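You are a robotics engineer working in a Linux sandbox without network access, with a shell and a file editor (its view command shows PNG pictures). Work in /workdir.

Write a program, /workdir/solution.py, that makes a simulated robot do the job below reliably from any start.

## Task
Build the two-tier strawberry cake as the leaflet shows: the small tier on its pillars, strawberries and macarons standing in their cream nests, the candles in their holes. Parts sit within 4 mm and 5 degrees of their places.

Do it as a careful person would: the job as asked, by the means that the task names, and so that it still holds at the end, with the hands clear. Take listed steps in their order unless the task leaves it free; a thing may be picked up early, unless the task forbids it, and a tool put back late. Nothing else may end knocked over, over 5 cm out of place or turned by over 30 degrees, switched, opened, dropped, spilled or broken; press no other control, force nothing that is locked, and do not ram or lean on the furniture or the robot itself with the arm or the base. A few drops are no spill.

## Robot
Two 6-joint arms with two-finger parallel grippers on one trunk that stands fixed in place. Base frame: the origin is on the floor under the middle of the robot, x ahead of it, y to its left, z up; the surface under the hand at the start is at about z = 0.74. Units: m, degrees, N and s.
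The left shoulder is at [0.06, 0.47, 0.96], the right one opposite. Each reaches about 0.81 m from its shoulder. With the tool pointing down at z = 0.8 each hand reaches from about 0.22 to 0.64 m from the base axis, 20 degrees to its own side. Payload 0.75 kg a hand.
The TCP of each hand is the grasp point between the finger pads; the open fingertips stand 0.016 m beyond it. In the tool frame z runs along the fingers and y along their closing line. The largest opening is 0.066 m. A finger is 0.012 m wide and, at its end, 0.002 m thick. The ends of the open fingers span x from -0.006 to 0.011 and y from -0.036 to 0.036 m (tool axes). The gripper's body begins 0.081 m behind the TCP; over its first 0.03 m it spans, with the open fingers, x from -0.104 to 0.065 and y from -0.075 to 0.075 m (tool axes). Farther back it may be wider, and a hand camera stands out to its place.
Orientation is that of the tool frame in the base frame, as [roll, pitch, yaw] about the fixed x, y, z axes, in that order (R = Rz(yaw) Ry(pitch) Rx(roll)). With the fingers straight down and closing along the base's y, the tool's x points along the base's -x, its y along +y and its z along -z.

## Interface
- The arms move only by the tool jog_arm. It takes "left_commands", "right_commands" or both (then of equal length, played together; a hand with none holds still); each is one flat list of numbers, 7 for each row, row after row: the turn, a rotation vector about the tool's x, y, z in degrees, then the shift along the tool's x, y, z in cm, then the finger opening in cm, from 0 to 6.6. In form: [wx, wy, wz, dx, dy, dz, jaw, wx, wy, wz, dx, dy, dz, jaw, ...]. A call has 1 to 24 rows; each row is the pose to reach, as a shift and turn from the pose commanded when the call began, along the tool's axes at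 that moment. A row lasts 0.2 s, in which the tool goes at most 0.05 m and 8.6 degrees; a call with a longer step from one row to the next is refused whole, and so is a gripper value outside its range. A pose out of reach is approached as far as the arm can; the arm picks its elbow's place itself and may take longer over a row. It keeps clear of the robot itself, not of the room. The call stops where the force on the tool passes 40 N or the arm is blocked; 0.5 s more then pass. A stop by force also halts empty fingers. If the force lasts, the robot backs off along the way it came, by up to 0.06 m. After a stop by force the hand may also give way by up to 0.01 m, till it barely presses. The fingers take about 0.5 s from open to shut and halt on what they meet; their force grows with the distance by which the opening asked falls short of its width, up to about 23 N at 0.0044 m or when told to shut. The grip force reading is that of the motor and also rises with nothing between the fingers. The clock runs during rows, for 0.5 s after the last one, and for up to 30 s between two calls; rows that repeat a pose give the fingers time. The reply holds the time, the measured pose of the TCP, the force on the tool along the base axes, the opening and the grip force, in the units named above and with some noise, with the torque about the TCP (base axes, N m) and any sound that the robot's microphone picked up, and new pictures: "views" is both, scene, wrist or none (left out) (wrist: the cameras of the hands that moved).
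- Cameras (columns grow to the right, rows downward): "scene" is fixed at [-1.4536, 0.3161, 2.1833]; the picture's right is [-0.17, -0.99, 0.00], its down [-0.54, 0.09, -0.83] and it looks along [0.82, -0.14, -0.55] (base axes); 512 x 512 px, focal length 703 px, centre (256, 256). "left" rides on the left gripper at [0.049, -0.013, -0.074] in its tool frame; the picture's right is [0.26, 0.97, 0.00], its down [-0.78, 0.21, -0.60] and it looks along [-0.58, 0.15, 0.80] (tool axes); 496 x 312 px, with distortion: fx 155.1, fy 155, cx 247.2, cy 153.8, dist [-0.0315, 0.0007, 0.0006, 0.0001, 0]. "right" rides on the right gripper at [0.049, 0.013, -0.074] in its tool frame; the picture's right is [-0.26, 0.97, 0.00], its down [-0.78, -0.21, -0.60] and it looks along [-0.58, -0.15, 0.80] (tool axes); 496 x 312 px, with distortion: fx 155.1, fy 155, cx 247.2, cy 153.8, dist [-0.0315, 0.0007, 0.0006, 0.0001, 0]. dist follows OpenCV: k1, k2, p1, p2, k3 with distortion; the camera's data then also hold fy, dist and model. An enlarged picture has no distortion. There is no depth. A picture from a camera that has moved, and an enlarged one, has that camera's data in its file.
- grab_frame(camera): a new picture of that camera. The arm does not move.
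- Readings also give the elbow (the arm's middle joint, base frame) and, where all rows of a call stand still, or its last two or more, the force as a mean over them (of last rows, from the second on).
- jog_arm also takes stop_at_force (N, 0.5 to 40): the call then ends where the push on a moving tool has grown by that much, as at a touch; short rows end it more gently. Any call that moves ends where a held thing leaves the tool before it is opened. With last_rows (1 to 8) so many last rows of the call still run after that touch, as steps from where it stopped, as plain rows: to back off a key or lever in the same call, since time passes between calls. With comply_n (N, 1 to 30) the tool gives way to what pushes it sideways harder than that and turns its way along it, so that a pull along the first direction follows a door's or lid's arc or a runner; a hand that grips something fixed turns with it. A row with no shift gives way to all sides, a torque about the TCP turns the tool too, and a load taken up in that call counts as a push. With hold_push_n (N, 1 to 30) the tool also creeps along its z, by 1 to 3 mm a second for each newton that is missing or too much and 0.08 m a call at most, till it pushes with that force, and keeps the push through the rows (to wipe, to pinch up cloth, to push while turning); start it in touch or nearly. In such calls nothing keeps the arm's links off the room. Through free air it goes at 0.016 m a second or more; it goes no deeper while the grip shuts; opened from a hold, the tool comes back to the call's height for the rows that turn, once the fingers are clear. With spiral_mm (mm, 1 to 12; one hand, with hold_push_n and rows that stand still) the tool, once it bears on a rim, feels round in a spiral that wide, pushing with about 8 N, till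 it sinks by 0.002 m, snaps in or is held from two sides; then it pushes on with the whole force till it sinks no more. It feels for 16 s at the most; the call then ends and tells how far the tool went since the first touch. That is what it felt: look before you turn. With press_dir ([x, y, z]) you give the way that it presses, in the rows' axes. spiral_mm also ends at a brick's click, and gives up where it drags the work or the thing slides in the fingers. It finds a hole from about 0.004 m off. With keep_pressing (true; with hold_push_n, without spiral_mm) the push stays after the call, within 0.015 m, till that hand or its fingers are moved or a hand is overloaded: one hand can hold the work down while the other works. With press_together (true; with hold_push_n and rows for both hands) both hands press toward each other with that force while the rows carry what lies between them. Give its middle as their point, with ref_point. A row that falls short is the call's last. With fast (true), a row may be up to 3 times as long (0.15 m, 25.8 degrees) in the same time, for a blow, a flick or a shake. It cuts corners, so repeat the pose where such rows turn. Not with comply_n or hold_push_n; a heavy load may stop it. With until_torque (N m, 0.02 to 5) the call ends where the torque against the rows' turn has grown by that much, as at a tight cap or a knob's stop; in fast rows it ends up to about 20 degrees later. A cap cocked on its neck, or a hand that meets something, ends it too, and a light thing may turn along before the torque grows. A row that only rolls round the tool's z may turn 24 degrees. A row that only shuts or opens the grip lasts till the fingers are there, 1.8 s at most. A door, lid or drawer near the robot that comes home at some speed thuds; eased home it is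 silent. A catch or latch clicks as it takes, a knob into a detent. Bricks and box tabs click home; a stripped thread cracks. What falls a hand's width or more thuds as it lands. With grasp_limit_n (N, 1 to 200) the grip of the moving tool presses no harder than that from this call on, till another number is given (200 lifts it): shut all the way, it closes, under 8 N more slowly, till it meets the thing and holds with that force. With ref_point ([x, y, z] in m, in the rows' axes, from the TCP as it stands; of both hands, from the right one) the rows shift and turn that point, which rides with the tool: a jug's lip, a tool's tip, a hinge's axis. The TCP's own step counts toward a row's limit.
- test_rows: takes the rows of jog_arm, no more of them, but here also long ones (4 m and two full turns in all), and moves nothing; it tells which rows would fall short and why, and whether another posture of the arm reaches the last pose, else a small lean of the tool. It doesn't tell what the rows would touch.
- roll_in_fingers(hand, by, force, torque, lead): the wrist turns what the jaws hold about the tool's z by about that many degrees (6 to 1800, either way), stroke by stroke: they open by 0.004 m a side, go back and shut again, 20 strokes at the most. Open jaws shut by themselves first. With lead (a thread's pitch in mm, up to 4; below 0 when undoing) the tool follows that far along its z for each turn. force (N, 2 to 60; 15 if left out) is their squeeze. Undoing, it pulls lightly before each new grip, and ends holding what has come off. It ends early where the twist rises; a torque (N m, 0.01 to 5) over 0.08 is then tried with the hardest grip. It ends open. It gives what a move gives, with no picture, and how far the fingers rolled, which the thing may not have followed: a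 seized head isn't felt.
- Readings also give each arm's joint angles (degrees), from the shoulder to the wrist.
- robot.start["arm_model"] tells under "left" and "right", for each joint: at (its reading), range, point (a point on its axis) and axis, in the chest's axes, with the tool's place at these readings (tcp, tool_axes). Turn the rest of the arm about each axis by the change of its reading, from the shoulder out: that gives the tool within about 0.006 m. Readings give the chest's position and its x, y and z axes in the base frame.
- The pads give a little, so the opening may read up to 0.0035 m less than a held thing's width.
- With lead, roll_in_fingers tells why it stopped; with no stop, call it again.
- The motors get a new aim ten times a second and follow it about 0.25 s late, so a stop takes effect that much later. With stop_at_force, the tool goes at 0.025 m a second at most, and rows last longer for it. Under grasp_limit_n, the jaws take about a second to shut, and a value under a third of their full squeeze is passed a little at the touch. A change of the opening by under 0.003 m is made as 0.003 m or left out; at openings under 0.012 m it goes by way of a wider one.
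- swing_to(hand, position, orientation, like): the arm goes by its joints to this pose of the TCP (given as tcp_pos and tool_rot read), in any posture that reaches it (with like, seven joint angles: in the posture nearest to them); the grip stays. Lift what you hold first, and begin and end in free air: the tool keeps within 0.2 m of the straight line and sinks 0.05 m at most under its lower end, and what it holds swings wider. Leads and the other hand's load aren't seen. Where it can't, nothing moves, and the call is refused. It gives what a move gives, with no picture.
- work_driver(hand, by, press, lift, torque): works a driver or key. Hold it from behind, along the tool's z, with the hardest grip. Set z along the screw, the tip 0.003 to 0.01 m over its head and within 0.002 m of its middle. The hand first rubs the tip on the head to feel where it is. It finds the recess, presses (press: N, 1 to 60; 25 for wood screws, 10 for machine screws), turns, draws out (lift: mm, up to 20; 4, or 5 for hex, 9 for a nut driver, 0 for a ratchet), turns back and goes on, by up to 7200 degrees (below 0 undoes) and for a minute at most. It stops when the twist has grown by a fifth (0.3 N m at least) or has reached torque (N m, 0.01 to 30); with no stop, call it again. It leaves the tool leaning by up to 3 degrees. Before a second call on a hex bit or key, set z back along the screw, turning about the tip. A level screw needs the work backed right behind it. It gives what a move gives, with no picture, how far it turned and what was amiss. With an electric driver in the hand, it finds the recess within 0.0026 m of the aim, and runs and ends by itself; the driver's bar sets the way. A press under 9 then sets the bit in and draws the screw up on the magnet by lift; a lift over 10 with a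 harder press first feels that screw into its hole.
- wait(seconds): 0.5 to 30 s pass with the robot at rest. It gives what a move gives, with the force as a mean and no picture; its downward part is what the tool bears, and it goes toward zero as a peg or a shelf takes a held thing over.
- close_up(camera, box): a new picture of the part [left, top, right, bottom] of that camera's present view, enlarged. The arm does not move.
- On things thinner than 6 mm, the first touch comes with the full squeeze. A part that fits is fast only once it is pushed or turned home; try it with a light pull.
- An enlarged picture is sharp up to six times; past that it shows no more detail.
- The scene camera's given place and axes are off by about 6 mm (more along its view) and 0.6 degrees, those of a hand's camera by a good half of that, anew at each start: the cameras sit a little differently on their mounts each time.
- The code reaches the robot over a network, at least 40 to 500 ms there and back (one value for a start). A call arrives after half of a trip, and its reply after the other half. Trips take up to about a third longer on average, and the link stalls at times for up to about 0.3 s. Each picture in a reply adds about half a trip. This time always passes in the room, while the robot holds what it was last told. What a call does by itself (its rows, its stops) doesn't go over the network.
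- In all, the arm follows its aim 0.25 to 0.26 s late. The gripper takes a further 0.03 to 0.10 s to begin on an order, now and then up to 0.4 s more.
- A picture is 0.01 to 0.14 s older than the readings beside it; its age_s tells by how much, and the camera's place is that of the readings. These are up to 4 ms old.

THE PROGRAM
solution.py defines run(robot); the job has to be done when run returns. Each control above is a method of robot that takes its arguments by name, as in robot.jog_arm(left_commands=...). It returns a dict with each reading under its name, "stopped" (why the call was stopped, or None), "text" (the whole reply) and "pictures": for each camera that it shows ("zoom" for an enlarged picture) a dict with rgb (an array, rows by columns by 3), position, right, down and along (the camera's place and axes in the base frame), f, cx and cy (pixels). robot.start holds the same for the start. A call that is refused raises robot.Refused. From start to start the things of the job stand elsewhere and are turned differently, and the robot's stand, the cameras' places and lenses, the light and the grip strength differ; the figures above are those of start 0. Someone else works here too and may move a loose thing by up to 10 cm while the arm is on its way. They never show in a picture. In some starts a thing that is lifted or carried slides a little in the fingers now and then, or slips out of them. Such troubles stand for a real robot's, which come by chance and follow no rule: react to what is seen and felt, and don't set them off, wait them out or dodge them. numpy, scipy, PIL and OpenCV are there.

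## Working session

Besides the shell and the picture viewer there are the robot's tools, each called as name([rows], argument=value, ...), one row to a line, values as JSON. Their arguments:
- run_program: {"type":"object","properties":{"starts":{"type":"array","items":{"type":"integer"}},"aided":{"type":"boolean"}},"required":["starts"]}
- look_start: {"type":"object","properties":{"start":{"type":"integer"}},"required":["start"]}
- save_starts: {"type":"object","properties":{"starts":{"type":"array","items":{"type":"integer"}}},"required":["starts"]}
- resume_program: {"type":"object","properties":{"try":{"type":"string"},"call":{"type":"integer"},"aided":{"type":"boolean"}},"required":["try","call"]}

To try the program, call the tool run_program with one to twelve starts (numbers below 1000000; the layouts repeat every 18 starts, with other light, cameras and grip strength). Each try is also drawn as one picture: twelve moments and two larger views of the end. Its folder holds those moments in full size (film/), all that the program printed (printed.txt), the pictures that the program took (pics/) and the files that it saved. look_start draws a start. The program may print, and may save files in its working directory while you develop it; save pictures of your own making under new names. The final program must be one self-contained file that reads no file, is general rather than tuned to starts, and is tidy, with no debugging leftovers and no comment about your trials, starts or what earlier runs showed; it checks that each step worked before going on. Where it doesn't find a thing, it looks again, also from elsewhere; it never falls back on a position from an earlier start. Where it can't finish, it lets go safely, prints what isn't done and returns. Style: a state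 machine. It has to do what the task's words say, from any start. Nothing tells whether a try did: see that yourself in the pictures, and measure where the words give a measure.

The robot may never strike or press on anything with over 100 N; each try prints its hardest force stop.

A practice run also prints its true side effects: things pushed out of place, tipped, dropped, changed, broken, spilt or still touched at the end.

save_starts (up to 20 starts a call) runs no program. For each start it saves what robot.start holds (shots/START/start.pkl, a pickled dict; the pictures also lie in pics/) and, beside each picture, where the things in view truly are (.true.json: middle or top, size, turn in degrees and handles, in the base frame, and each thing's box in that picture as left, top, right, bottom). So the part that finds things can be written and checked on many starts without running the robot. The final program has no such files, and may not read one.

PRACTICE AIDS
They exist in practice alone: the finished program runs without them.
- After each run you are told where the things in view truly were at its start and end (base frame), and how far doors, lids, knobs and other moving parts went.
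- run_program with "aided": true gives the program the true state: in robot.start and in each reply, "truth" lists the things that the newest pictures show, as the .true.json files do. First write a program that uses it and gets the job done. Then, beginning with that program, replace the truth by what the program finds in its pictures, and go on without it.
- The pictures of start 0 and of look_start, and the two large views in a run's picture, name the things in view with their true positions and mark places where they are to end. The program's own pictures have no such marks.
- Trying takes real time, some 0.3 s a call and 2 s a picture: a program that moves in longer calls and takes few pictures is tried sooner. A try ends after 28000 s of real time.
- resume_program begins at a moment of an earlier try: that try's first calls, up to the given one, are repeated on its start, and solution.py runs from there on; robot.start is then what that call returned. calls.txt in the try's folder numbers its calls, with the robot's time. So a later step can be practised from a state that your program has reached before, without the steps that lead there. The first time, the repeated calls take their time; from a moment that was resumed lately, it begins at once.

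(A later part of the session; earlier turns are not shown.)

```bash
cd /workdir; cat src/90_builder.py
```

```text
# ---------------------------------------------------------------------------
# The state machine
# ---------------------------------------------------------------------------

MOST_STATES = 600
MOST_TROUBLES = 45
MOST_MOVES = 8          # for one seat
MOST_HAULS = 16


def leaflet(cake, small_tier):
    """The seats of each step, in the leaflet's order."""
    on_edge = shift(MACARON.radius * Z) @ turn(1, 90)
    return [[Seat(PILLAR, cake, hole @ shift(-0.05 * Z), 0.05) for hole in HOLES],
            [Seat(STRAWBERRY, cake, nest, NEST_HEIGHT) for nest in ROUND_NESTS],
            [Seat(MACARON, cake, nest @ on_edge, NEST_HEIGHT) for nest in SQUARE_NESTS],
            [Seat(SMALL_TIER, cake, shift(0.105 * Z) @ turn(2, -90), 0.01)],
            [Seat(STRAWBERRY, small_tier, np.eye(4), NEST_HEIGHT)],
            [Seat(CANDLE, small_tier, hole, -CANDLE.foot) for hole in CANDLE_HOLES]]


class Builder:
    """Each state is a method that does one thing and returns the next state. Trouble leads to 'recover'."""

    def __init__(self, robot):
        self.world = World(robot)
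        self.steps = []
        self.move = self.haul = None            # what the hands are at
        self.stage = None                       # a place on the table where the small tier is to wait
        self.trouble = None
        self.spots = []                         # where to look for missing parts, the likeliest first
        self.doubts = set()                     # tiers that must be measured anew
        self.inspected = True                   # nothing has happened to the cake since it was last looked over
        self.counts = Counter()

    def run(self):
        state = self.calibrate
        while state:
            try:
                note('STATE', self, state.__name__)
                state = state()
            except (Trouble, self.world.arms[0].robot.Refused) as trouble:
                print(f'{state.__name__}: {trouble}')
                note('TROUBLE', state.__name__, trouble)
                self.trouble = trouble
                self.count('troubles')
                state = self.recover
            if state and (self.count('states') > MOST_STATES or self.counts['troubles'] > MOST_TROUBLES):
                state = self.finish

    def count(self, what):
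        self.counts[what] += 1
        return self.counts[what]

    # Getting to know the table

    def calibrate(self):
        world = self.world
        world.cake = Thing(LARGE_TIER, calibrate(world))
        world.cake_origin = place_of(world.cake.pose)
        world.things.append(world.cake)
        return self.survey

    def survey(self):
        world = self.world
        lost = world.small_tier in self.doubts and not world.small_tier.seat
        views = survey(world, 70 * (self.count('surveys') - 1), seek_tier=lost)
        self.steps = self.steps or leaflet(world.cake, world.small_tier)
        world.seats = sum(self.steps, [])
        for shape in PARTS:
            for part in find_parts(world, shape, views, *BENCH, world.missing(shape)):
                add_part(world, part)
        self.spots = [np.mean([part.middle for part in world.parts(shape)], 0) for shape in PARTS
                      if 0 < world.missing(shape) < shape.count and shape.rack]
        return self.choose

    def search(self):
        """Look for missing parts where they were last, then all over the table, then survey it anew."""
        world = self.world
        if not self.spots:
            sweep = self.count('sweeps')
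            if sweep > 4:
                print('parts are missing')
                return self.finish
            if sweep % 2:
                return self.survey
            self.spots = list(lattice((0.3, -0.44, TABLE), (0.68, 0.44, TABLE), 0.18).reshape(-1, 3))
        seek_parts(world, [shape for shape in PARTS if world.missing(shape)], self.spots.pop(0), 0.13)
        return self.choose

    def lose(self, part):
        """A part is not where it was: it will be sought round there."""
        self.world.forget(part)
        spot = np.append(part.middle[:2], TABLE + 0.02)
        self.spots = [spot, spot, *(spot + 0.13 * circle(4))]

    def examine(self):
        part = self.move.part
        self.move = None
        self.lose(part)
        for found in seek_parts(self.world, [part.shape], part.middle, 0.025):
            found.measured = True
            return self.choose
        self.world.phantoms.append(part.middle)
        return self.choose

    def locate(self):
        """Measure the tiers that are in doubt."""
        world, tier = self.world, self.world.small_tier
        if world.cake in self.doubts:
            moved = locate_cake(world)
            world.cake_origin = world.cake_origin + moved * (norm(moved) > 0.02)
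            self.doubts.remove(world.cake)
        if tier in self.doubts:
            misses = self.count('looks for the small tier') - 1
            if misses > 1:
                unseat(tier)
            if misses % 3 == 2 and not self.move:
                return self.dead_end('the small tier is lost')
            if tier.seat:
                check_seat(world, tier, [])
            else:
                locate_small_tier(world)
            self.doubts.remove(tier)
            del self.counts['looks for the small tier']
        return self.carry if self.move else self.choose

    def inspect(self):
        inspect_cake(self.world)
        self.inspected = True
        return self.choose

    # Deciding what to do next

    def choose(self):
        world = self.world
        self.move = self.haul = None
        if self.doubts:
            return self.locate
        if any(world.missing(shape) for shape in PARTS):
            return self.search
        step = next((step for step in self.steps if not all(seat.part for seat in step)), None)
        if step and step[0].shape is SMALL_TIER:
            return self.choose_haul
        if step:
            return self.choose_move(step)
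        return self.finish if self.inspected else self.inspect

    def choose_move(self, step):
        world, shape = self.world, step[0].shape
        loose = [part for part in world.parts(shape) if not (part.seat and part.seat.part is part)]
        supplier = nearest_arm(world, np.mean([part.middle for part in loose], 0))
        step = sorted(step, key=lambda seat: -norm(place_of(seat.pose) - supplier.shoulder))
        free = [seat for seat in step if not seat.part]
        shiftable = shape is not PILLAR and not world.small_tier.seat and self.counts['hauls'] < MOST_HAULS
        if shiftable and strain(world, free, world.cake.pose[None])[0] > 2:
            self.haul = plan_shift(world, free, np.inf)
            if self.haul:
                return self.take_tier
        planner = Planner(world)
        for seat in free:
            handed_on = [later.part for later in step[step.index(seat):] if later.part]
            self.move = plan_filling(planner, seat, loose, handed_on, [other for other in free if other is not seat])
            if self.move and self.counts[seat] < MOST_MOVES:
                self.counts[seat] += self.move.part.measured
                return self.reach if self.move.part.measured else self.examine
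        self.move = None
        return self.dead_end(f'no way to set a {shape.name} into its seat')

    def choose_haul(self):
        world, seat = self.world, self.steps[3][0]
        if self.counts['hauls'] >= MOST_HAULS:
            return self.dead_end('the small tier could not be set on its pillars')
        if not (self.stage or world.small_tier.seat) and (is_beyond(world, LEEWAY) or not self.counts['rooms']):
            self.haul = plan_shift(world, [seat], LEEWAY)
        if not (self.haul or self.stage or self.inspected):
            return self.inspect
        self.haul = self.haul or plan_small_tier(world, self.stage or seat, 6 + 2 * self.counts['hauls'])
        if not self.haul:
            self.count('rooms')
            self.haul, target = plan_room(world, seat)
            self.stage = None if target is seat else target
        return self.take_tier if self.haul else self.dead_end('no way to bring the small tier')

    def dead_end(self, reason):
        """Look at everything anew before giving up."""
        print(reason)
        if self.count('dead ends') > 3:
            return self.finish
        for part in [part for shape in PARTS for part in self.world.parts(shape) if not part.seat]:
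            self.world.forget(part)
        self.doubts = {self.world.cake, self.world.small_tier}
        self.counts['hauls'] //= 2
        return self.survey

    # One part

    def reach(self):
        self.world.make_way(self.move.arm, self.move.postures)
        come_near(self.world, self.move)
        return self.grasp

    def grasp(self):
        close_on(self.move)
        lift(self.move)
        return self.carry

    def carry(self):
        move = self.move
        postures = bring_over(self.world, move)
        if not move.seat.tier:
            set_on_table(move)
            return self.release
        post_observer(self.world, move.arm, move.seat, postures)
        return self.insert

    def insert(self):
        self.inspected = False
        line_up(self.world, self.move)
        lower(self.move)
        return self.release

    def release(self):
        let_go(self.move)
        return self.check if self.move.seat.tier else self.choose

    def check(self):
        world, move = self.world, self.move
        if not check_seat(world, move.part, [anchored_view(world, arm, move.seat, move.part) for arm in world.arms]):
            print(f'a {move.part.shape.name} does not sit well')
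            world.failures.append(move.goal)
        return self.choose

    # A tier

    def take_tier(self):
        self.count('hauls')
        take_tier(self.world, self.haul)
        self.inspected = self.inspected and self.haul.tier is not self.world.cake and not self.haul.seat
        return self.carry_tier if self.haul.seat else self.slide_tier

    def slide_tier(self):
        slide_tier(self.world, self.haul)
        return self.leave_tier

    def carry_tier(self):
        haul, seat = self.haul, self.haul.seat
        if seat is self.stage:
            carry_tier(haul, seat.pose)
            self.stage = None
        else:
            carry_tier(haul, shift((seat.depth + 0.009) * Z) @ seat.pose)
            seat_tier(self.world, haul)
        return self.leave_tier

    def return_tier(self):
        """Set the small tier down again, with both hands or with the one that still has it."""
        haul = self.haul
        send({arm: [arm.aim] * 2 for arm in haul.tools})
        holders = [hold.arm for hold in haul.holds if hold.arm in haul.tools and holds_yet(hold)]
        if len(holders) == 2:
            haul.aim = haul.felt()
            carry_tier(haul, haul.way[0])
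        elif holders:
            lay_down(self.world, haul, holders[0])
        return self.leave_tier

    def leave_tier(self):
        haul, self.haul = self.haul, None
        self.doubts |= {haul.tier, self.world.cake} if haul.seat else {haul.tier}
        leave_tier(self.world, haul)
        return self.choose

    # When something went wrong, and the end

    def recover(self):
        world, move, haul = self.world, self.move, self.haul
        astray = getattr(self.trouble, 'thing', None)
        self.trouble = None
        if not self.steps:
            return self.survey if world.cake else self.calibrate
        if astray in (world.cake, world.small_tier):
            self.doubts |= {astray, world.cake} if astray.seat else {astray}
        if haul:
            self.doubts |= {haul.tier}
            world.failures += [hold.part_pose @ hold.pick for hold in haul.holds]
            if haul.taken:
                return self.return_tier if haul.seat and self.count(haul) < 4 else self.leave_tier
            self.haul = None
        if move and move.arm.held:
            return self.recover_held
        self.move = None
        if move and not astray:
            world.failures.append(move.goal if move.goal is not None else move.part_pose @ move.pick)
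        if astray and isinstance(astray.shape, Part) and not (haul and astray.seat):
            self.lose(astray)
        for arm in world.arms:
            back_off(world, arm)
        return self.choose

    def recover_held(self):
        """Try the same seat again, then set the part down elsewhere. If it has dropped, it will be sought."""
        world, move = self.world, self.move
        arm, part = move.arm, move.part
        arm.set_jaw(0)
        part.pose = arm.tool @ arm.grip
        if arm.width < EMPTY:
            print(f'a {part.shape.name} has dropped')
            arm.held, self.move, self.inspected = None, None, False
            self.lose(part)
            back_off(world, arm)
            return self.choose
        move.width = arm.width
        setbacks = self.count(move)
        move.seat.setbacks += 1
        if setbacks > 6:
            return self.finish
        raise_clear(world, arm)
        if setbacks > 2:
            world.failures.append(move.seat.pose @ move.place)
            divert(world, move)
        return self.locate if self.doubts else self.carry

    def finish(self):
        """Let go of everything, take the hands clear and tell what is left undone."""
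        for arm in self.world.arms:
            for action in (put_down, back_off, lambda world, arm: world.travel(arm, PARK)):
                try:
                    action(self.world, arm)
                except (Trouble, arm.robot.Refused) as trouble:
                    print(f'finish: {trouble}')
        undone = Counter(seat.shape.name for seat in self.world.seats if not seat.part)
        if undone or not self.steps or not self.inspected:
            print('Not done:', ', '.join(f'{count} x {name}' for name, count in undone.items()) or 'the cake is unchecked')
        else:
            print('The cake is built.')


def run(robot):
    Builder(robot).run()
```

```bash
cd /workdir; cat src/55_world.py src/60_search.py
```

```text
# ---------------------------------------------------------------------------
# What is known of the table, and how to move and look without touching it
# ---------------------------------------------------------------------------

GRID_CELL = 0.01
GRID = np.stack(np.meshgrid(np.arange(0.1, 0.95, GRID_CELL), np.arange(-0.75, 0.755, GRID_CELL),
                            TABLE + np.arange(0, 0.3, GRID_CELL), indexing='ij'), -1)
TALLEST = 0.16          # space that has not been seen counts as filled to this height
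FAR = 0.05              # greater clearances are all alike
SEATED = {PILLAR: (3.2, 4), STRAWBERRY: (3.0, 9), MACARON: (3.0, 6), SMALL_TIER: (3.8, 3), CANDLE: (3.0, 5)}   # mm, degrees


class Thing:
    def __init__(self, shape, pose, at_home=False):
        self.shape, self.pose, self.at_home = shape, pose, at_home
        self.seat = None
        self.measured = False                   # its pose is sure enough for a grip

    def rides_on(self, tier):
        return bool(self.seat and self.seat.tier) and (self.seat.tier is tier or self.seat.tier.rides_on(tier))

    @property
    def middle(self):
        return apply(self.pose, [self.shape.middle])[0]

    def distance(self, points):
        return self.shape.distance((points - place_of(self.pose)) @ self.pose[:3, :3])


class Seat:
    """A place for a part: on a tier, or on the table on the way there. depth: how far the part sinks into it."""

    def __init__(self, shape, tier, local, depth):
        self.shape, self.tier, self.local, self.depth = shape, tier, local, depth
        self.part = None                        # the part that sits in it as it should
        self.setbacks = 0

    @property
    def pose(self):
        return self.tier.pose @ self.local if self.tier else self.local

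    @property
    def entry(self):
        """Where the part's lowest point enters."""
        skin = apply(self.pose, self.shape.skin)
        return np.append(skin.mean(0)[:2], skin[:, 2].min() + self.depth)

    def fits(self, T):
        """Whether a part at that pose sits as it should."""
        off, lean = SEATED[self.shape]
        miss = (apply(T, [self.shape.middle]) - apply(self.pose, [self.shape.middle]))[0]
        return norm(miss) < off * MM and 90 - abs(90 - angle_between(axis_of(T), axis_of(self.pose))) < lean


def unseat(part):
    if part.seat and part.seat.part is part:
        part.seat.part = None
    part.seat = None


def body_spheres(arm, q, opening=None):
    """Spheres [..., n, 4] that fill the forearm, the hand and what it holds; with an opening, the empty hand."""
    frames, own = arm.links(q), np.vstack([FINGERS, HAND])
    if opening is None:
        opening = max(arm.width, arm.jaw) if arm.held else arm.jaw
        if arm.held:
            own = np.vstack([own, as_spheres(apply(arm.grip, arm.held.shape.skin), MM)])
    spread = np.outer(np.sign(own[:, 1]) * (np.arange(len(own)) < len(FINGERS)), Y)
    hand = apply(frames[-1], own[:, :3] + np.multiply.outer(opening, spread) / 2)
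    centres = np.concatenate([apply(frames[2], np.outer(np.linspace(0, 0.26, 7), Z)), hand], -2)
    radii = np.broadcast_to(np.append(np.full(7, 0.04), own[:, 3]), centres.shape[:-1])
    return np.concatenate([centres, radii[..., None]], -1)


class World:
    def __init__(self, robot):
        self.arms = Arm(robot, 'left'), Arm(robot, 'right')
        self.things = [Thing(block, np.eye(4)) for block in ROBOT_BODY]
        self.cake = self.small_tier = None
        self.cake_origin = None                 # where the large tier stood before the robot moved it
        self.racks, self.boards, self.seats = [], [], []
        self.phantoms = []                      # places where a closer look did not find the part that was thought to be there
        self.failures = []                      # tool poses at which something went wrong
        self.random = np.random.default_rng(0)
        self.set_clutter(GRID[..., 2] < TABLE + TALLEST)

    def other(self, arm):
        return self.arms[arm is self.arms[0]]

    def ground(self, point):
        """The height of the table or of the board under a point."""
        return TABLE + BOARD_HEIGHT * any(board.distance(np.append(point[:2], TABLE + 0.004)) < 0 for board in self.boards)

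    def parts(self, shape):
        return [thing for thing in self.things if thing.shape is shape]

    def missing(self, shape):
        return shape.count - len(self.parts(shape))

    def bad_luck(self, tools):
        """How often something went wrong at about each of these tool poses."""
        gaps = [as_nudge(invert(tool) @ tools) for tool in self.failures]
        return sum((norm(gap[:, :3]) < 25) & (norm(gap[:, 3:]) < 20) for gap in gaps)

    def forget(self, part):
        self.things.remove(part)
        unseat(part)

    def stack(self, tier):
        return [tier] + [thing for thing in self.things if thing.rides_on(tier)]

    def move(self, tier, pose):
        """Note a tier's new pose; what stands on it has moved along."""
        change = pose @ invert(tier.pose)
        for thing in self.stack(tier)[1:]:
            thing.pose = change @ thing.pose
        tier.pose = pose

    @contextmanager
    def supposing(self, tier, pose):
        before = {thing: thing.pose for thing in self.stack(tier)}
        self.move(tier, pose)
        try:
            yield
        finally:
            for thing in before:
                thing.pose = before[thing]

    def look(self, arm, target, radius):
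        """A picture of a place, with the other hand masked."""
        view, other = arm.look_at(target, radius), self.other(arm)
        body = HAND[:, None, :3] + HAND[:, None, 3:] * np.vstack([np.eye(3), -np.eye(3)])
        for points in (*finger_points(other.width), body.reshape(-1, 3)):
            view.hide(apply(other.tool, points))
        return view

    def masked(self, view, subject, on=None):
        """A copy of a view with the things masked that may hide a subject or be taken for it, but for the tier it is on."""
        view, eye = copy.copy(view), place_of(view.camera)
        depth = norm(subject.middle - eye) + (0 if isinstance(subject.shape, Part) else subject.shape.radius)
        for thing in self.things:
            movable = isinstance(thing.shape, Part) or thing is self.small_tier
            hides = norm(thing.middle - eye) < depth or thing.shape is subject.shape
            if movable and hides and thing is not subject and thing is not on:
                floor = place_of(thing.seat.tier.pose)[2] if thing.seat else 0
                view.hide(np.maximum(apply(thing.pose, thing.shape.skin), [-np.inf, -np.inf, floor]))
        return view

    def set_clutter(self, filled):
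        self.clutter = (ndimage.distance_transform_edt(~filled) - ndimage.distance_transform_edt(filled)) * GRID_CELL

    def clutter_clearance(self, spheres):
        cells = np.moveaxis(spheres[..., :3] - GRID[0, 0, 0], -1, 0) / GRID_CELL
        return (ndimage.map_coordinates(self.clutter, cells, order=1, mode='nearest') - spheres[..., 3]).min(-1)

    def clearance(self, spheres, ignore=()):
        """From the table and the known things."""
        points, radii = spheres[..., :3], spheres[..., 3]
        gaps = np.minimum(points[..., 2] - TABLE - radii, FAR)
        for thing in self.things:
            if thing not in ignore and all(arm.held is not thing for arm in self.arms):
                near = norm(points - thing.middle) - radii < thing.shape.size + FAR
                gaps[near] = np.minimum(gaps[near], thing.distance(points[near]) - radii[near])
        return gaps.min(-1)

    def room(self, arm, q, opening=None):
        """An arm's clearances [4, ...]: from known things, clutter, the other arm, and what may have been moved."""
        spheres, other = body_spheres(arm, q, opening), self.other(arm)
        return np.array([self.clearance(spheres), self.clutter_clearance(spheres),
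                         spheres_apart(spheres, body_spheres(other, other.q)) - 0.03,
                         (spheres[..., 2] - spheres[..., 3]).min(-1) - TABLE - 0.045])

    def apart(self, arm, q, postures):
        """Which of an arm's postures q leave room for the other arm in all of its postures."""
        spheres = body_spheres(self.other(arm), np.array(postures)).reshape(-1, 4)
        return spheres_apart(body_spheres(arm, q), spheres) > 0.055

    def make_way(self, arm, postures):
        other = self.other(arm)
        if not self.apart(other, other.q, postures):
            self.travel(other, PARK)

    def travel(self, arm, goal, jaw=None):
        """Go to joint angles through free air. The fingers close before they set out, and open once they are there."""
        arm.jaw = min(arm.jaw, jaw or OPEN)
        if not arm.aim_known:
            arm.renew_aim()
        if np.abs(goal - arm.q).max() > 1.5:
            for q in self.route(arm, arm.q, goal)[1:]:
                arm.swing(q)
        if jaw and abs(jaw - arm.width) > 0.003:
            arm.set_jaw(jaw)

    def route(self, arm, start, goal):
        """Straight in joint space, or by way of higher postures where something is in between."""
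        def raised(q, by):
            return np.clip(q + by * np.array([0, -1, 0.3, 0, 0.7, 0]), JOINT_LOW + 3, JOINT_HIGH - 3)

        routes = [[start, goal]]
        for by in (10, 22, 40):
            routes += [[start, raised((start + goal) / 2, by), goal], [start, raised(start, by), raised(goal, by), goal]]
        routes += [[start, raised(start, 25), PARK, raised(goal, 25), goal], [start, PARK, goal]]
        routes += [[start, raised((start + goal) / 2 + self.random.normal(0, 25, 6), 20), goal] for _ in range(20)]
        ends = self.room(arm, np.array([start, goal]))
        best = (-np.inf, None)
        for route in routes:
            way = np.vstack([np.linspace(a, b, int(np.abs(b - a).max() / 2.5) + 3) for a, b in zip(route, route[1:])])
            run = np.append(0, np.cumsum(norm(np.diff(place_of(arm.forward(way)), axis=0))))
            wanted = np.minimum(np.minimum(ends[:, :1] + 0.15 * run, ends[:, 1:] + 0.15 * (run[-1] - run)), 0.028)
            room = self.room(arm, way)
            touches = np.any(room[:2].min(1) < np.minimum(ends[:2].min(1) - 0.002, 0.008))
            spare = ((room - wanted).min(1) * [1, 1, 1, 0.4]).min() - touches
            best = max(best, (spare, route), key=lambda option: option[0])
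            if spare > -0.003:
                break
        if best[0] < -0.02:
            raise Trouble(f'no free way for the {arm.name} arm')
        return best[1]

    def post(self, arm, points, distances, cost, lowest=20, ignore=(), allowed=None):
        """Take the camera to where it sees some points past its open fingers, at the least cost(q, direction)."""
        def spread(low, high):
            return self.random.uniform(low, high, 9000)

        points = np.atleast_2d(points)
        target = points.mean(0)
        towards = turn(2, spread(0, 360)) @ turn(1, np.degrees(np.arccos(spread(np.sin(np.radians(lowest)), 1))))
        cameras = (shift(target) @ towards @ shift(np.outer(spread(*distances), Z)) @ turn(0, 180)
                   @ turn(2, spread(0, 360)) @ turn(1, spread(-28, 28)) @ turn(0, -spread(17, 31)))
        q = arm.solve(cameras @ invert(arm.mount))
        window = View({'rgb': np.zeros((300, 450, 3)), 'f': 150, 'cx': 225, 'cy': 150}, arm, OPEN)
        in_view = window.shows(apply(window.camera @ invert(cameras), points)).all(1)
        q, eyes = (a[arm.within_limits(q, slack=-4) & in_view] for a in (q, place_of(cameras)))
        order = np.argsort(cost(q, unit(eyes - target)))
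        for batch in np.array_split(order, len(order) // 40 + 1):
            rays = unit(eyes[batch, None] - points)[:, :, None] * np.linspace(0.02, 0.15, 14)[:, None]
            sight = (points[:, None] + rays).reshape(len(batch), -1, 3)
            good = ((self.room(arm, q[batch], OPEN).min(0) > 0.02)
                    & (self.clearance(as_spheres(sight), ignore) > 0.004))
            if allowed:
                good &= allowed(q[batch], sight)
            if good.any():
                return self.travel(arm, q[batch[np.argmax(good)]], OPEN)
        raise Trouble(f'the {arm.name} camera has no place to look from')


def spheres_apart(these, those):
    these, those = these[..., these.reshape(-1, *these.shape[-2:])[0, :, 3] > 0.009, :], those[those[:, 3] > 0.009]
    return (norm(these[..., None, :3] - those[:, :3]) - these[..., None, 3] - those[:, 3]).min((-1, -2))
# ---------------------------------------------------------------------------
# Finding things in pictures
# ---------------------------------------------------------------------------

def directions(spacing):
    """Unit vectors all around, about that many degrees apart."""
    tilts = np.linspace(0, 180, int(180 / spacing) + 1)
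    return np.vstack([np.sin(tilt) * circle(int(np.sin(tilt) * 360 / spacing) + 1) + np.cos(tilt) * Z
                      for tilt in np.radians(tilts)])


def likely_poses(shape, views, low, high, axes, cell):
    """Poses in a box, best first, at which the shape is filled with its colour and the space around it is not."""
    points = lattice(low - shape.size / 2 * np.array([1, 1, 0]), high + shape.size / 2, cell).astype(np.float32)
    colour = vote(views, shape.materials[0], points)
    radius, z = shape.pieces[0].T
    centre = (z[0] + z[-1]) / 2 * Z
    rings = [(np.interp(level, z, radius), level * Z - centre) for level in np.linspace(z[0], z[-1], 9)[1:-1]]
    core = np.vstack([max(r - 0.003, 0.001) * circle(4, 40 * k) + at for k, (r, at) in enumerate(rings)])
    halo = np.vstack([(r + 0.009) * circle(4, 40 * k) + at for k, (r, at) in enumerate(rings)])
    promise = colour - 0.5 * ndimage.uniform_filter(colour, int((4 * radius.max() + 0.02) / cell))
    promise *= np.all((points >= low) & (points <= high), -1)
    seeds = np.argsort(-promise, axis=None)[:min(np.sum(promise > 0.25), 4000)]
    seeds = np.column_stack(np.unravel_index(seeds, promise.shape))
    frames = frame_along(axes)

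    def mean_colour(offsets):
        cells = np.clip(seeds[:, None] + np.round(offsets / cell).astype(int), 0, np.array(colour.shape) - 1)
        return colour[cells[..., 0], cells[..., 1], cells[..., 2]].mean(1)

    scores = np.array([mean_colour(apply(T, core)) - 0.6 * mean_colour(apply(T, halo)) for T in frames])
    order = np.argsort(-scores.max(0))[:np.sum(scores.max(0) > 0.2)]
    return shift(points[tuple(seeds[order].T)]) @ frames[scores.argmax(0)[order]] @ shift(-centre)


def best_views(views, shape, T, count=6):
    shown = [view for view in views if view.shows(apply(T, shape.skin)).mean() > 0.5]
    return sorted(shown, key=lambda view: norm(place_of(view.camera) - place_of(T)) / view.f)[:count]


def fit_at_home(shape, guess, views, reach=6.0):
    """Fit a part that stands as parts do at the start: in its rack, or upright on the table or the board."""
    return Fit(shape, guess, views, (5, 5, 0.7, 1, 1, 10), reach, floor=TABLE + (shape.rack.top if shape.rack else 0))


def fit_anyhow(world, shape, guess, views):
    """The part near a guess and how well it fits: at home if that explains the pictures about as well."""
    views, middle = best_views(views, shape, guess), apply(guess, [shape.middle])[0]
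    core = np.mean(shape.pieces[0][[0, -1], 1]) * Z
    turns = turn(0, [0] if shape.flips else [0, 180])
    if shape is STRAWBERRY:
        turns = invert(pose(guess[:3, :3])) @ turn(2, np.arange(0, 360, 60)) @ turn(1, 100)
    fits = [Fit(shape, start, views, (6, 6, 6, 25, 25, 25), reach=6) for start in guess @ shift(core) @ turns @ shift(-core)]
    loose = max(fits, key=lambda fit: fit.support)
    height = shape.home if shape.rack else world.ground(middle)
    home = fit_at_home(shape, shift([*middle[:2], height]) @ turn(2, heading(axis_of(loose.pose))) @ turn(1, shape.tilt), views)
    if home.support + 0.06 > loose.support:
        return Thing(shape, home.pose, at_home=True), home.support + 0.06
    return Thing(shape, loose.pose), loose.support


def find_parts(world, shape, views, low, high, count):
    """Up to count parts in a box that aren't known yet, the surest first."""
    def is_new(poses):
        spheres = as_spheres(apply(poses, [shape.middle]))
        letdowns = np.sum(norm(spheres[..., :3] - np.reshape(world.phantoms, (-1, 3))) < 0.015, -1)
        return ((world.clearance(spheres, ignore=world.racks) > 0.4 * min(shape.pieces[0][:, 0].max(), 0.01))
                & (world.clutter_clearance(spheres) > -0.012) & (letdowns < 2))

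    axes = np.vstack([Z, directions(14 if shape.size > 0.03 else 40)])
    poses = likely_poses(shape, views, low, high, axes, 0.005 if norm(high - low) > 0.5 else 0.004)
    poses, found = poses[is_new(poses)], []
    while len(poses) and len(found) < 2 * count + 2:
        thing, support = fit_anyhow(world, shape, poses[0], views)
        found.append((support * is_new(thing.pose[None])[0], thing))
        middles = apply(poses, [shape.middle])[:, 0]
        poses = poses[(Thing(shape, poses[0]).distance(middles) > 0.012) & (thing.distance(middles) > 0.012)]
    parts = []
    for support, thing in sorted(found, key=lambda entry: -entry[0]):
        if support > 0.55 and all(other.distance(thing.middle) > 0.004 for other in parts):
            parts.append(thing)
    return parts[:count]


def find_small_tier(world, views):
    """Its pose on the table."""
    poses = likely_poses(SMALL_TIER, views, np.array([0.2, -0.56, 0.775]), np.array([0.8, 0.56, 0.785]), Z[None], 0.008)
    places = place_of(poses[world.cake.distance(place_of(poses)) > 0.05])
    for _ in range(4):
        if len(places):
            fit = fit_small_tier(shift([*places[0, :2], TABLE - SMALL_TIER.foot]), views)
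            if fit.support > 0.5:
                return fit.pose
            places = places[norm(places - places[0]) > 0.03]
    raise Trouble('the small tier is nowhere to be seen')


def fit_small_tier(guess, views):
    """The dark holes and the pale handles tell how it is turned; then its edges are fitted."""
    views = best_views(views, SMALL_TIER, guess)
    guess = Fit(SMALL_TIER, guess, views, (8, 8, 1, 0.01, 0.01, 0.01), reach=8).pose
    poses = guess @ turn(2, np.arange(0, 360, 3))
    handles = np.array([[x, y, z] for x, z in ((81, -25), (-81, -25), (73, -48), (-73, -48)) for y in (-9, 0, 9)]) * MM
    score = (vote(views, Tones.hole, apply(poses, place_of(CANDLE_HOLES) - MM * Z)).mean(1)
             + vote(views, Tones.white, apply(poses, handles)).mean(1))
    return Fit(SMALL_TIER, poses[np.argmax(score)], views, (4, 4, 1, 0.3, 0.3, 5), reach=3)


def find_boards(views, cake):
    """The white board that the strawberries came on: the largest white patch that wood surrounds."""
    cell = 0.005
    points = lattice((0.2, -0.6, TABLE + BOARD_HEIGHT), (0.8, 0.6, TABLE + BOARD_HEIGHT), cell)[:, :, 0]
    white = (vote(views, Tones.white, points) + vote(views, Tones.berry, points) > 0.6) & (cake.distance(points) > 0.015)
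    labels, count = ndimage.label(ndimage.binary_opening(white, np.ones((7, 7))))
    boards = []
    for patch in (labels == k + 1 for k in range(count)):
        border = ndimage.binary_dilation(patch, iterations=4) & ~ndimage.binary_dilation(patch, iterations=2)
        if patch.sum() * cell ** 2 > 0.012 and np.mean(vote(views, Tones.wood, points[border]) > 0.4) > 0.65:
            centre, size, yaw = cv2.minAreaRect(np.float32(points[patch][:, :2]))
            half = np.array(size) / 2 / MM + 4
            boards.append(Thing(Block((*-half, 0), (*half, BOARD_HEIGHT / MM)), shift([*centre, TABLE]) @ turn(2, yaw)))
    return boards


def carve_clutter(views, things):
    """Space is free where a camera saw the table or a known thing through it. The rest is jars and the like."""
    free = GRID[..., 2] > TABLE + TALLEST
    for view in views:
        tones = Tones(view.rgb)
        known = np.any([view.cover(apply(thing.pose, thing.shape.skin)) for thing in things], 0)
        ours = np.max([tones.white(), tones.icing(), tones.berry(), tones.macaron(), tones.candle()], 0)
        explained = ndimage.uniform_filter(np.float32(tones.wood() + known * ours > 0.5), 5)
        seen_through, shown = view.read_image(explained, GRID)
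        free |= shown & (seen_through > 0.8)
    standing = ~free & (np.cumsum(~free, 2) > 0.6 * np.arange(1, free.shape[2] + 1))
    heights = ndimage.grey_opening((standing * (GRID[..., 2] - TABLE + GRID_CELL / 2)).max(2), 3)
    return GRID[..., 2] - TABLE < np.where(heights > 0.05, ndimage.grey_dilation(heights, 3), -1)[..., None]
```

```bash
cd /workdir; cat src/65_looking.py src/70_planning.py
```

```text
# ---------------------------------------------------------------------------
# Looking round the table and over the cake
# ---------------------------------------------------------------------------

PARTS = STRAWBERRY, MACARON, CANDLE, PILLAR
BENCH = np.array([[0.2, -0.56, 0.745], [0.8, 0.56, 0.81]])
SURVEY = [(0.33, 0.05, 60), (0.62, 0.08, 120), (0.7, 0.25, 170), (0.68, 0.48, 200), (0.45, 0.5, 250), (0.45, 0.28, 0),
          (0.3, 0.35, 300), (0.55, 0.35, 110)]      # x, y and the bearing of the camera, for the left arm


class Astray(Trouble):
    """A thing is not where it was believed to be."""

    def __init__(self, thing):
        super().__init__(f'the {thing.shape.name} is not where it was')
        self.thing = thing


def nearest_arm(world, point):
    """The nearest arm whose hand is free."""
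    return min(world.arms, key=lambda arm: (arm.held is not None, norm(point - arm.shoulder)))


def wide_views(world, arm, target, direction):
    world.travel(world.other(arm), PARK)
    world.post(arm, target, (0.3, 0.38), lambda q, side: norm(side - direction) + norm(q - PARK) / 400, lowest=35,
               ignore=world.things)
    return [arm.look((0, 0, 260, 164)), arm.look((236, 0, 496, 164))]


def survey(world, veer, seek_tier):
    """Pictures of the whole table, from bearings turned by veer. Finds the small tier and what stands in the way."""
    views = []
    for arm in world.arms[::-1]:
        for x, y, bearing in SURVEY:
            mirror = np.array([1, arm.side, 1])
            views += wide_views(world, arm, mirror * [x, y, TABLE], mirror * unit(circle(1, bearing + veer)[0] + 1.5 * Z))
    if world.small_tier is None:
        world.small_tier = Thing(SMALL_TIER, find_small_tier(world, views))
        world.things.append(world.small_tier)
    elif seek_tier:
        world.small_tier.pose = find_small_tier(world, views)
    if not world.boards:
        world.boards = find_boards(views, world.cake)
        world.things += world.boards
    inner = (np.abs(GRID[:, :, 0, 0] - 0.44) < 0.2) & (np.abs(GRID[:, :, 0, 1]) < 0.43)
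    for attempt in range(5):
        filled = carve_clutter(views, world.things[len(ROBOT_BODY):])
        for tier in (world.cake, world.small_tier):
            filled &= norm((GRID - tier.middle)[..., :2]) > tier.shape.radius + 0.015
        labels, count = ndimage.label(filled.any(2) & inner)
        if count == 0 or attempt == 4:
            break
        spot = GRID[:, :, 0][labels == 1 + attempt % count].mean(0)
        views += wide_views(world, nearest_arm(world, spot), spot, unit(circle(1, 180 + 100 * attempt)[0] + 2 * Z))
    world.set_clutter(filled)
    note('views', views)
    return views


def add_part(world, part):
    """Note a part that was found, with the rack or the seat that it stands in."""
    note('found', part)
    world.things.append(part)
    part.measured = part.at_home and bool(part.shape.rack)
    if part.measured and all(norm((rack.middle - part.middle)[:2]) > 0.015 for rack in world.racks):
        world.racks.append(Thing(part.shape.rack, shift([*part.middle[:2], TABLE])))
        world.things.append(world.racks[-1])
    for seat in world.seats:
        if seat.shape is part.shape and not seat.part and Thing(seat.shape, seat.pose).distance(part.middle) < 0:
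            part.seat, seat.part = seat, part if seat.fits(part.pose) else None


def lookouts(world, arm, target, radius, count, ignore=(), lowest=20):
    """Takes a camera to one side of a place after another, as unlike each other as the arm can manage."""
    points, sides = target + np.vstack([0 * Z, np.clip(radius - 0.04, 0, 0.08) * circle(4)]), [Z]

    def cost(q, side):
        apart = np.minimum(angle_between(side[:, None], np.array(sides)).min(1), 60)
        return norm(q - arm.q) / 400 + np.abs(side[:, 2] - 0.55) / 2 - apart / 40

    world.travel(world.other(arm), PARK)
    for _ in range(count):
        world.post(arm, points, (0.13 + radius, 0.2 + radius), cost, lowest, ignore)
        sides.append(unit(place_of(arm.tool @ arm.mount) - target))
        yield arm


def close_views(world, target, radius, count, ignore=(), lowest=20):
    arm = nearest_arm(world, target)
    return [world.look(arm, target, radius) for _ in lookouts(world, arm, target, radius, count, ignore, lowest)]


def seek_parts(world, shapes, near, span):
    """Look for missing parts within span of a point; returns the ones found."""
    if span < 0.05:
        views = close_views(world, near, span + shapes[0].size, 3, ignore=world.racks)
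    else:
        views = close_views(world, near, span + 0.02, 4, ignore=world.things, lowest=42)
    tops = [place_of(tier.pose)[2] for tier in (world.cake, world.small_tier) if tier.distance(near) < span]
    low, high = np.append(near[:2] - span, TABLE + 0.004), np.append(near[:2] + span, max([TABLE + 0.025, *tops]) + 0.045)
    note('views', views)
    found = []
    for shape in shapes:
        for part in find_parts(world, shape, views, low, high, 1 if span < 0.05 else world.missing(shape)):
            add_part(world, part)
            found.append(part)
    return found


def anchor(world, arm, tier, point):
    """The correction of a hand's pose that makes its camera see a tier, about a point, where it is known to be."""
    for _ in range(2):
        view = world.masked(world.look(arm, (point + place_of(tier.pose)) / 2, 0.075), tier)
        fit = Fit(tier.shape, tier.pose, [view], (2, 2, 1.5, 0.4, 0.4, 0.6), reach=4, slop=(0.05, 0.02), frame=tier.pose)
        note('anchor ' + arm.name, fit, tier.pose)
        if fit.shown.sum() < 25:
            return np.eye(4)
        if fit.support > 0.35:
            return tier.pose @ invert(fit.pose)
    raise Astray(tier)


def anchored_view(world, arm, seat, thing):
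    """A picture of a thing in or over a seat, with the camera's pose as seen from the seat's tier."""
    view = world.look(arm, thing.middle, thing.shape.size + 0.014)
    view.camera = anchor(world, arm, seat.tier, seat.entry) @ view.camera
    return view


def locate_cake(world):
    """Measure the large tier anew; returns how far it is from where it was believed to be."""
    cake, before = world.cake, place_of(world.cake.pose)
    for arm in lookouts(world, nearest_arm(world, before), before, 0.13, 4, ignore=world.things, lowest=60):
        view = world.look(arm, before, 0.14)
        fit = fit_cake(world.masked(view, cake), cake.pose)
        if not fit:
            yaws = heading(cake.pose[:3, 0]) + np.arange(-44, 45, 4)
            guess = spot_cake(world.look(arm, before, 0.24), before, 0.12, yaws)
            with world.supposing(cake, guess):
                fit = fit_cake(world.masked(world.look(arm, place_of(guess), 0.14), cake), guess)
        if fit:
            note('cake', fit, cake.pose)
            world.move(cake, shift([*place_of(fit.pose)[:2], before[2]]) @ turn(2, heading(fit.pose[:3, 0])))
            return place_of(cake.pose) - before
    raise Trouble('the large tier cannot be made out')


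def locate_small_tier(world):
    """Measure the small tier on the table anew: where it is believed to be, or farther and farther round there."""
    tier = world.small_tier
    guess, views = shift([*tier.middle[:2], TABLE - SMALL_TIER.foot]) @ turn(2, heading(tier.pose[:3, 0])), []
    for radius, count in ((0.1, 2), (0.18, 3), (0.2, 3)):
        views += close_views(world, place_of(guess), radius, count, ignore=world.things, lowest=50)
        fit = fit_small_tier(guess, views)
        note('small', fit, guess)
        if fit.support > 0.65 and norm(place_of(fit.pose) - place_of(guess)) < 0.03:
            unseat(tier)
            tier.pose = fit.pose
            return
        if len(views) > 2:
            guess = find_small_tier(world, views)
    raise Trouble('the small tier cannot be made out')


def fit_in_seat(world, part, views):
    seat = part.seat
    views = [world.masked(view, part, seat.tier) for view in views]
    if part is world.small_tier:
        guesses = [part.pose, *shift(0.012 * circle(6) + 0.008 * Z) @ seat.pose]
        return max((Fit(part.shape, guess, views, (6, 6, 6, 4, 4, 4), reach=8, slop=(0.3, 0.1)) for guess in guesses),
                   key=lambda fit: fit.support - fit.moved)
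    return Fit(part.shape, seat.pose, views, (4, 4, 4, 6, 6, 6), reach=5, floor=seat.entry[2] + MM, slop=(0.3, 0.1))


def check_seat(world, part, views):
    """Judge a part in its seat by some views; in doubt, by more from other sides. Returns whether it sits well."""
    seat, fit = part.seat, views and fit_in_seat(world, part, views)
    note('seat', fit, seat.pose)
    if not (fit and fit.support > 0.55 and seat.fits(fit.pose)):
        arm = nearest_arm(world, part.middle)
        sides = lookouts(world, arm, part.middle + 0.01 * Z, part.shape.size, 3, ignore=(part, seat.tier), lowest=25)
        fit = fit_in_seat(world, part, [anchored_view(world, arm, seat, part) for _ in sides])
        note('seat again', fit, seat.pose)
    if fit.support < 0.5:
        raise Astray(part)
    seat.part = part if seat.fits(fit.pose) else None
    if part is world.small_tier or not seat.part:
        world.move(part, fit.pose)
    return bool(seat.part)


def inspect_cake(world):
    """Look the cake over from all sides and judge every part on it."""
    cake, views = world.cake, []
    tiers = [tier for tier in (cake, world.small_tier) if tier is cake or tier.seat]
    for arm in world.arms:
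        for _ in lookouts(world, arm, place_of(cake.pose) + 0.03 * Z, 0.11, 2, ignore=world.things, lowest=30):
            for tier in tiers:
                view = world.look(arm, place_of(tier.pose) + 0.02 * Z, tier.shape.radius)
                view.camera = anchor(world, arm, tier, place_of(tier.pose)) @ view.camera
                views.append((tier, view))
    for part in world.stack(cake)[1:]:
        if part.shape is not PILLAR or len(tiers) == 1:
            check_seat(world, part, best_views([view for tier, view in views if tier is part.seat.tier], part.shape, part.pose))
# ---------------------------------------------------------------------------
# Choosing the arm, the grip and the way for a part
# ---------------------------------------------------------------------------

PAD = 0.003 * X         # the middle of the fingers' ends, in the tool frame
SPARE = 0.013           # how much wider than a part the fingers open beside it
STAND_OFF = 0.05
HOVER = 0.014
REGRIP = 4              # what it costs to set a part down on its way


class Grips:
    """Ways to hold a shape: poses of the tool in its frame, with the widths held and what speaks against each."""

    def __init__(self, shape, *kinds):
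        self.turns = shape.turns
        self.tool, self.width, self.cost = (np.concatenate(column) for column in zip(*kinds))

    def plain(self, limit):
        """The tool poses, widths and costs of the grips that cost less than a limit, from all sides."""
        keep, turns = self.cost < limit, self.turns[::2]
        return ((turns[:, None] @ self.tool[keep]).reshape(-1, 4, 4), np.tile(self.width[keep], len(turns)),
                np.tile(self.cost[keep], len(turns)))


def side_grips(shape, heights, tilts, depths, cost=0):
    """The fingers close across the part's axis. The first height and the first depth are the best."""
    height, tilt, roll, depth = combinations(np.array(heights) * MM, tilts, (0, 180), np.array(depths) * MM)
    tool = shift(np.outer(height, Z)) @ turn(1, 180 - tilt) @ turn(2, roll) @ shift(-np.outer(depth, Z) - PAD)
    cost += np.abs(height / MM - heights[0]) / 15 + np.abs(depth / MM - depths[0]) / 6 + ((tilt - 35) / 50) ** 2
    return tool, 2 * shape.radius_at(height), cost


def face_grips(depths):
    side, depth = combinations((90, -90), np.array(depths) * MM)
    return turn(0, side) @ shift(-np.outer(depth, Z) - PAD), np.full(len(side), 0.02), np.abs(depth / MM - depths[0]) / 6


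def handle_grips():
    """The fingers close on the edges of a handle; the hand leans outward, best with its camera over the tier."""
    side, lean, roll = combinations((0, 180), np.arange(0, 68, 7.5), (0, 180))
    tool = turn(2, side) @ shift([0.08125, 0, -0.035]) @ turn(1, 180 + lean) @ turn(2, roll) @ shift(-0.002 * Z - PAD)
    return tool, np.full(len(side), 0.028), roll / 120 + np.abs(lean - 45) / 60


GRIPS = {shape: Grips(shape, *kinds) for shape, *kinds in [
    (SMALL_TIER, handle_grips()),
    (PILLAR, side_grips(PILLAR, (88, 96), np.arange(15, 125, 7.5), (6, 12))),
    (STRAWBERRY, side_grips(STRAWBERRY, (16, 19), np.arange(0, 125, 7.5), (10, 12)),
     side_grips(STRAWBERRY, (19, 22), np.arange(45, 68, 3.75), (13.5,), cost=4)),
    (MACARON, face_grips((9, 11, 13)), side_grips(MACARON, (0,), np.arange(20, 161, 10), (11,), cost=4)),
    (CANDLE, side_grips(CANDLE, (38, 50), np.arange(15, 125, 7.5), (7, 13)))]}


def way_back(tool):
    """The direction in which the open hand comes and goes: between backward and upward, along the fingers' faces."""
    back, across = Z - axis_of(tool), tool[..., :3, 1]
    return unit(back - across * np.sum(back * across, -1, keepdims=True))


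def awkwardness(q):
    return (np.maximum(q[..., 1] - 64, 0) / 2 + np.maximum(40 - q[..., 2], 0) / 7 + np.maximum(28 - q[..., 4], 0) / 9
            + (q[..., 3] / 100) ** 2 + (q[..., 5] / 160) ** 4)


def stance_costs(world, arm, part, tools, widths, rise, ignore=()):
    """What speaks against each tool pose at a part: the open hand must come and go, the shut one rise and sink."""
    back, beside = way_back(tools), widths + SPARE
    moves = [(0 * back, beside), (0.016 * back, beside), (0.033 * back, beside),
             (STAND_OFF * back, beside + SPARE), (rise / 2 * Z + 0 * back, widths), (rise * Z + 0 * back, widths)]
    q = np.array([arm.solve(shift(step) @ tools) for step, _ in moves])
    good = np.flatnonzero(np.all(arm.within_limits(q) & (np.abs(q - q[0]).max(-1) < 45), 0))
    gaps, loose_gaps = np.full((2, len(tools)), -1.0)
    gaps[good] = loose_gaps[good] = FAR
    for k, (_, openings) in enumerate(moves):
        spheres = body_spheres(arm, q[k, good], openings[good])
        gaps[good] = np.minimum(gaps[good], world.clearance(spheres, ignore=(part, *ignore)))
        if k < 4:
            gaps[good] = np.minimum(gaps[good], (part.distance(spheres[..., :3]) - spheres[..., 3]).min(-1) + MM)
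        loose_gaps[good] = np.minimum(loose_gaps[good], world.clutter_clearance(spheres))
        good = good[(gaps[good] > MM) & (loose_gaps[good] > 0)]
    costs = np.full(len(tools), np.inf)
    costs[good] = (awkwardness(q[:, good]).max(0) + np.maximum(6 - gaps[good] / MM, 0) ** 2 / 4
                   + np.maximum(2 - loose_gaps[good] / 0.01, 0) ** 2)
    return costs


def best_stances(world, arm, part, rise, ignore=()):
    """For each grip: the least cost around the part's axis, and that tool pose in the part's frame."""
    grips, turns = GRIPS[part.shape], part.shape.turns
    local = turns[:, None] @ grips.tool
    costs = stance_costs(world, arm, part, (part.pose @ local).reshape(-1, 4, 4), np.tile(grips.width, len(turns)),
                         rise, ignore).reshape(len(turns), -1)
    return costs.min(0), local[costs.argmin(0), np.arange(len(grips.tool))]


def rise_from(part):
    """How far a part must rise to come free."""
    return HOVER + (part.seat.depth if part.seat else 0.018 if part.at_home and part.shape.rack else 0.007)


class Move:
    """One arm takes a part to a seat."""

    def __init__(self, cost, arm, part, seat, part_pose, pick, place, width):
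        self.cost, self.arm, self.part, self.seat = cost, arm, part, seat
        self.part_pose, self.pick, self.place, self.width = part_pose, pick, place, width
        self.goal = None                        # the tool's pose as it lets go
        tool = part_pose @ pick
        self.postures = arm.solve(shift(np.outer([STAND_OFF, 0], way_back(tool))) @ tool)       # before and at the part


def table_stages(world, part):
    """Free spots on the table, near a part and before the robot, with each way in which the part can rest there."""
    points = lattice((0.26, -0.44, TABLE + 0.004), (0.62, 0.44, TABLE + 0.004), 0.02).reshape(-1, 3)
    gaps = [thing.distance(points) for thing in world.things if thing is not part]
    room = np.minimum(np.min(gaps + [world.clutter_clearance(as_spheres(points[:, None]))], 0), 0.09)
    wishes = part.middle[:2], (0.33, 0), (0.4, 0.25), (0.4, -0.25)
    spots = dict.fromkeys(np.argmax(room - 0.25 * norm(points[:, :2] - wish)) for wish in wishes)
    return [Seat(part.shape, None, shift([*points[k, :2], TABLE]) @ rest, 0) for k in spots for rest in part.shape.rests
            if room[k] > part.shape.size]


class Planner:
    """Plans moves in the world as it is now. It shuns the stances that have failed before."""

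    def __init__(self, world):
        self.world, self.known = world, {}

    def stances(self, arm, part, T, rise):
        key = arm, T.tobytes(), rise, norm(part.middle - place_of(T)) < 0.2 and part
            costs, local = best_stances(self.world, arm, Thing(part.shape, T), rise, ignore=(part,))
            self.known[key] = costs + 3 * self.world.bad_luck(T @ local), local

    def direct(self, part, seat, source=None):
        """The best move of a part to a seat, from where it is or from another seat; None if there is none."""
        shape, starts, best = part.shape, [source.pose if source else part.pose], None
        if shape.flips:
            starts.append(starts[0] @ shift(2 * shape.middle) @ turn(0, 180))
        for arm, start in product(self.world.arms, starts):
            place_costs, places = self.stances(arm, part, seat.pose, seat.depth + HOVER)
            if np.isfinite(place_costs).any():
                pick_costs, picks = self.stances(arm, part, start, source.depth + HOVER if source else rise_from(part))
                costs = GRIPS[shape].cost + pick_costs + place_costs
                k = np.argmin(costs)
                if costs[k] < cost_of(best):
                    best = Move(costs[k], arm, part, seat, start, picks[k], places[k], GRIPS[shape].width[k])
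        return best

    def staged(self, part, seat, stages):
        """The first move of the best way to a seat that leads over one or two stages, with the cost of the whole way."""
        last = {stage: cost_of(self.direct(part, seat, stage)) for stage in stages}
        good = sorted((stage for stage in stages if last[stage] < np.inf), key=last.get)[:8]
        moves = [move for move in (self.direct(part, stage) for stage in stages if stage is not part.seat) if move]
        for move in moves:
            detours = [cost_of(self.direct(part, stage, move.seat)) + REGRIP + last[stage] for stage in good]
            move.cost += REGRIP + min([last[move.seat], *detours])
        return min((move for move in moves if move.cost < np.inf), key=cost_of, default=None)


def cost_of(plan):
    return plan.cost if plan else np.inf


def plan_filling(planner, seat, loose, handed_on, other_seats):
    """The next move toward filling a seat. Parts on the cake or in the way of the tiers are used up first."""
    cake = planner.world.cake

    def best(moves):
        return min(filter(None, moves), default=None, key=lambda move: (
            move.cost - 20 * max(0.35 - norm(move.part.middle[:2] - [0.35, cake.middle[1] - 0.05]), 0)
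            - 8 * (cake.distance(move.part.middle) < 0.05)))

    moves = [planner.direct(part, seat) for part in loose + handed_on]
    for move in filter(None, moves[len(loose):]):
        move.cost += REGRIP
    move = best(moves)
    for stages in (lambda part: other_seats, lambda part: other_seats + table_stages(planner.world, part)):
        if cost_of(move) > 2 * REGRIP and not (move and move.part in handed_on):
            move = best([move, *(planner.staged(part, seat, stages(part)) for part in loose)])
    return move
```

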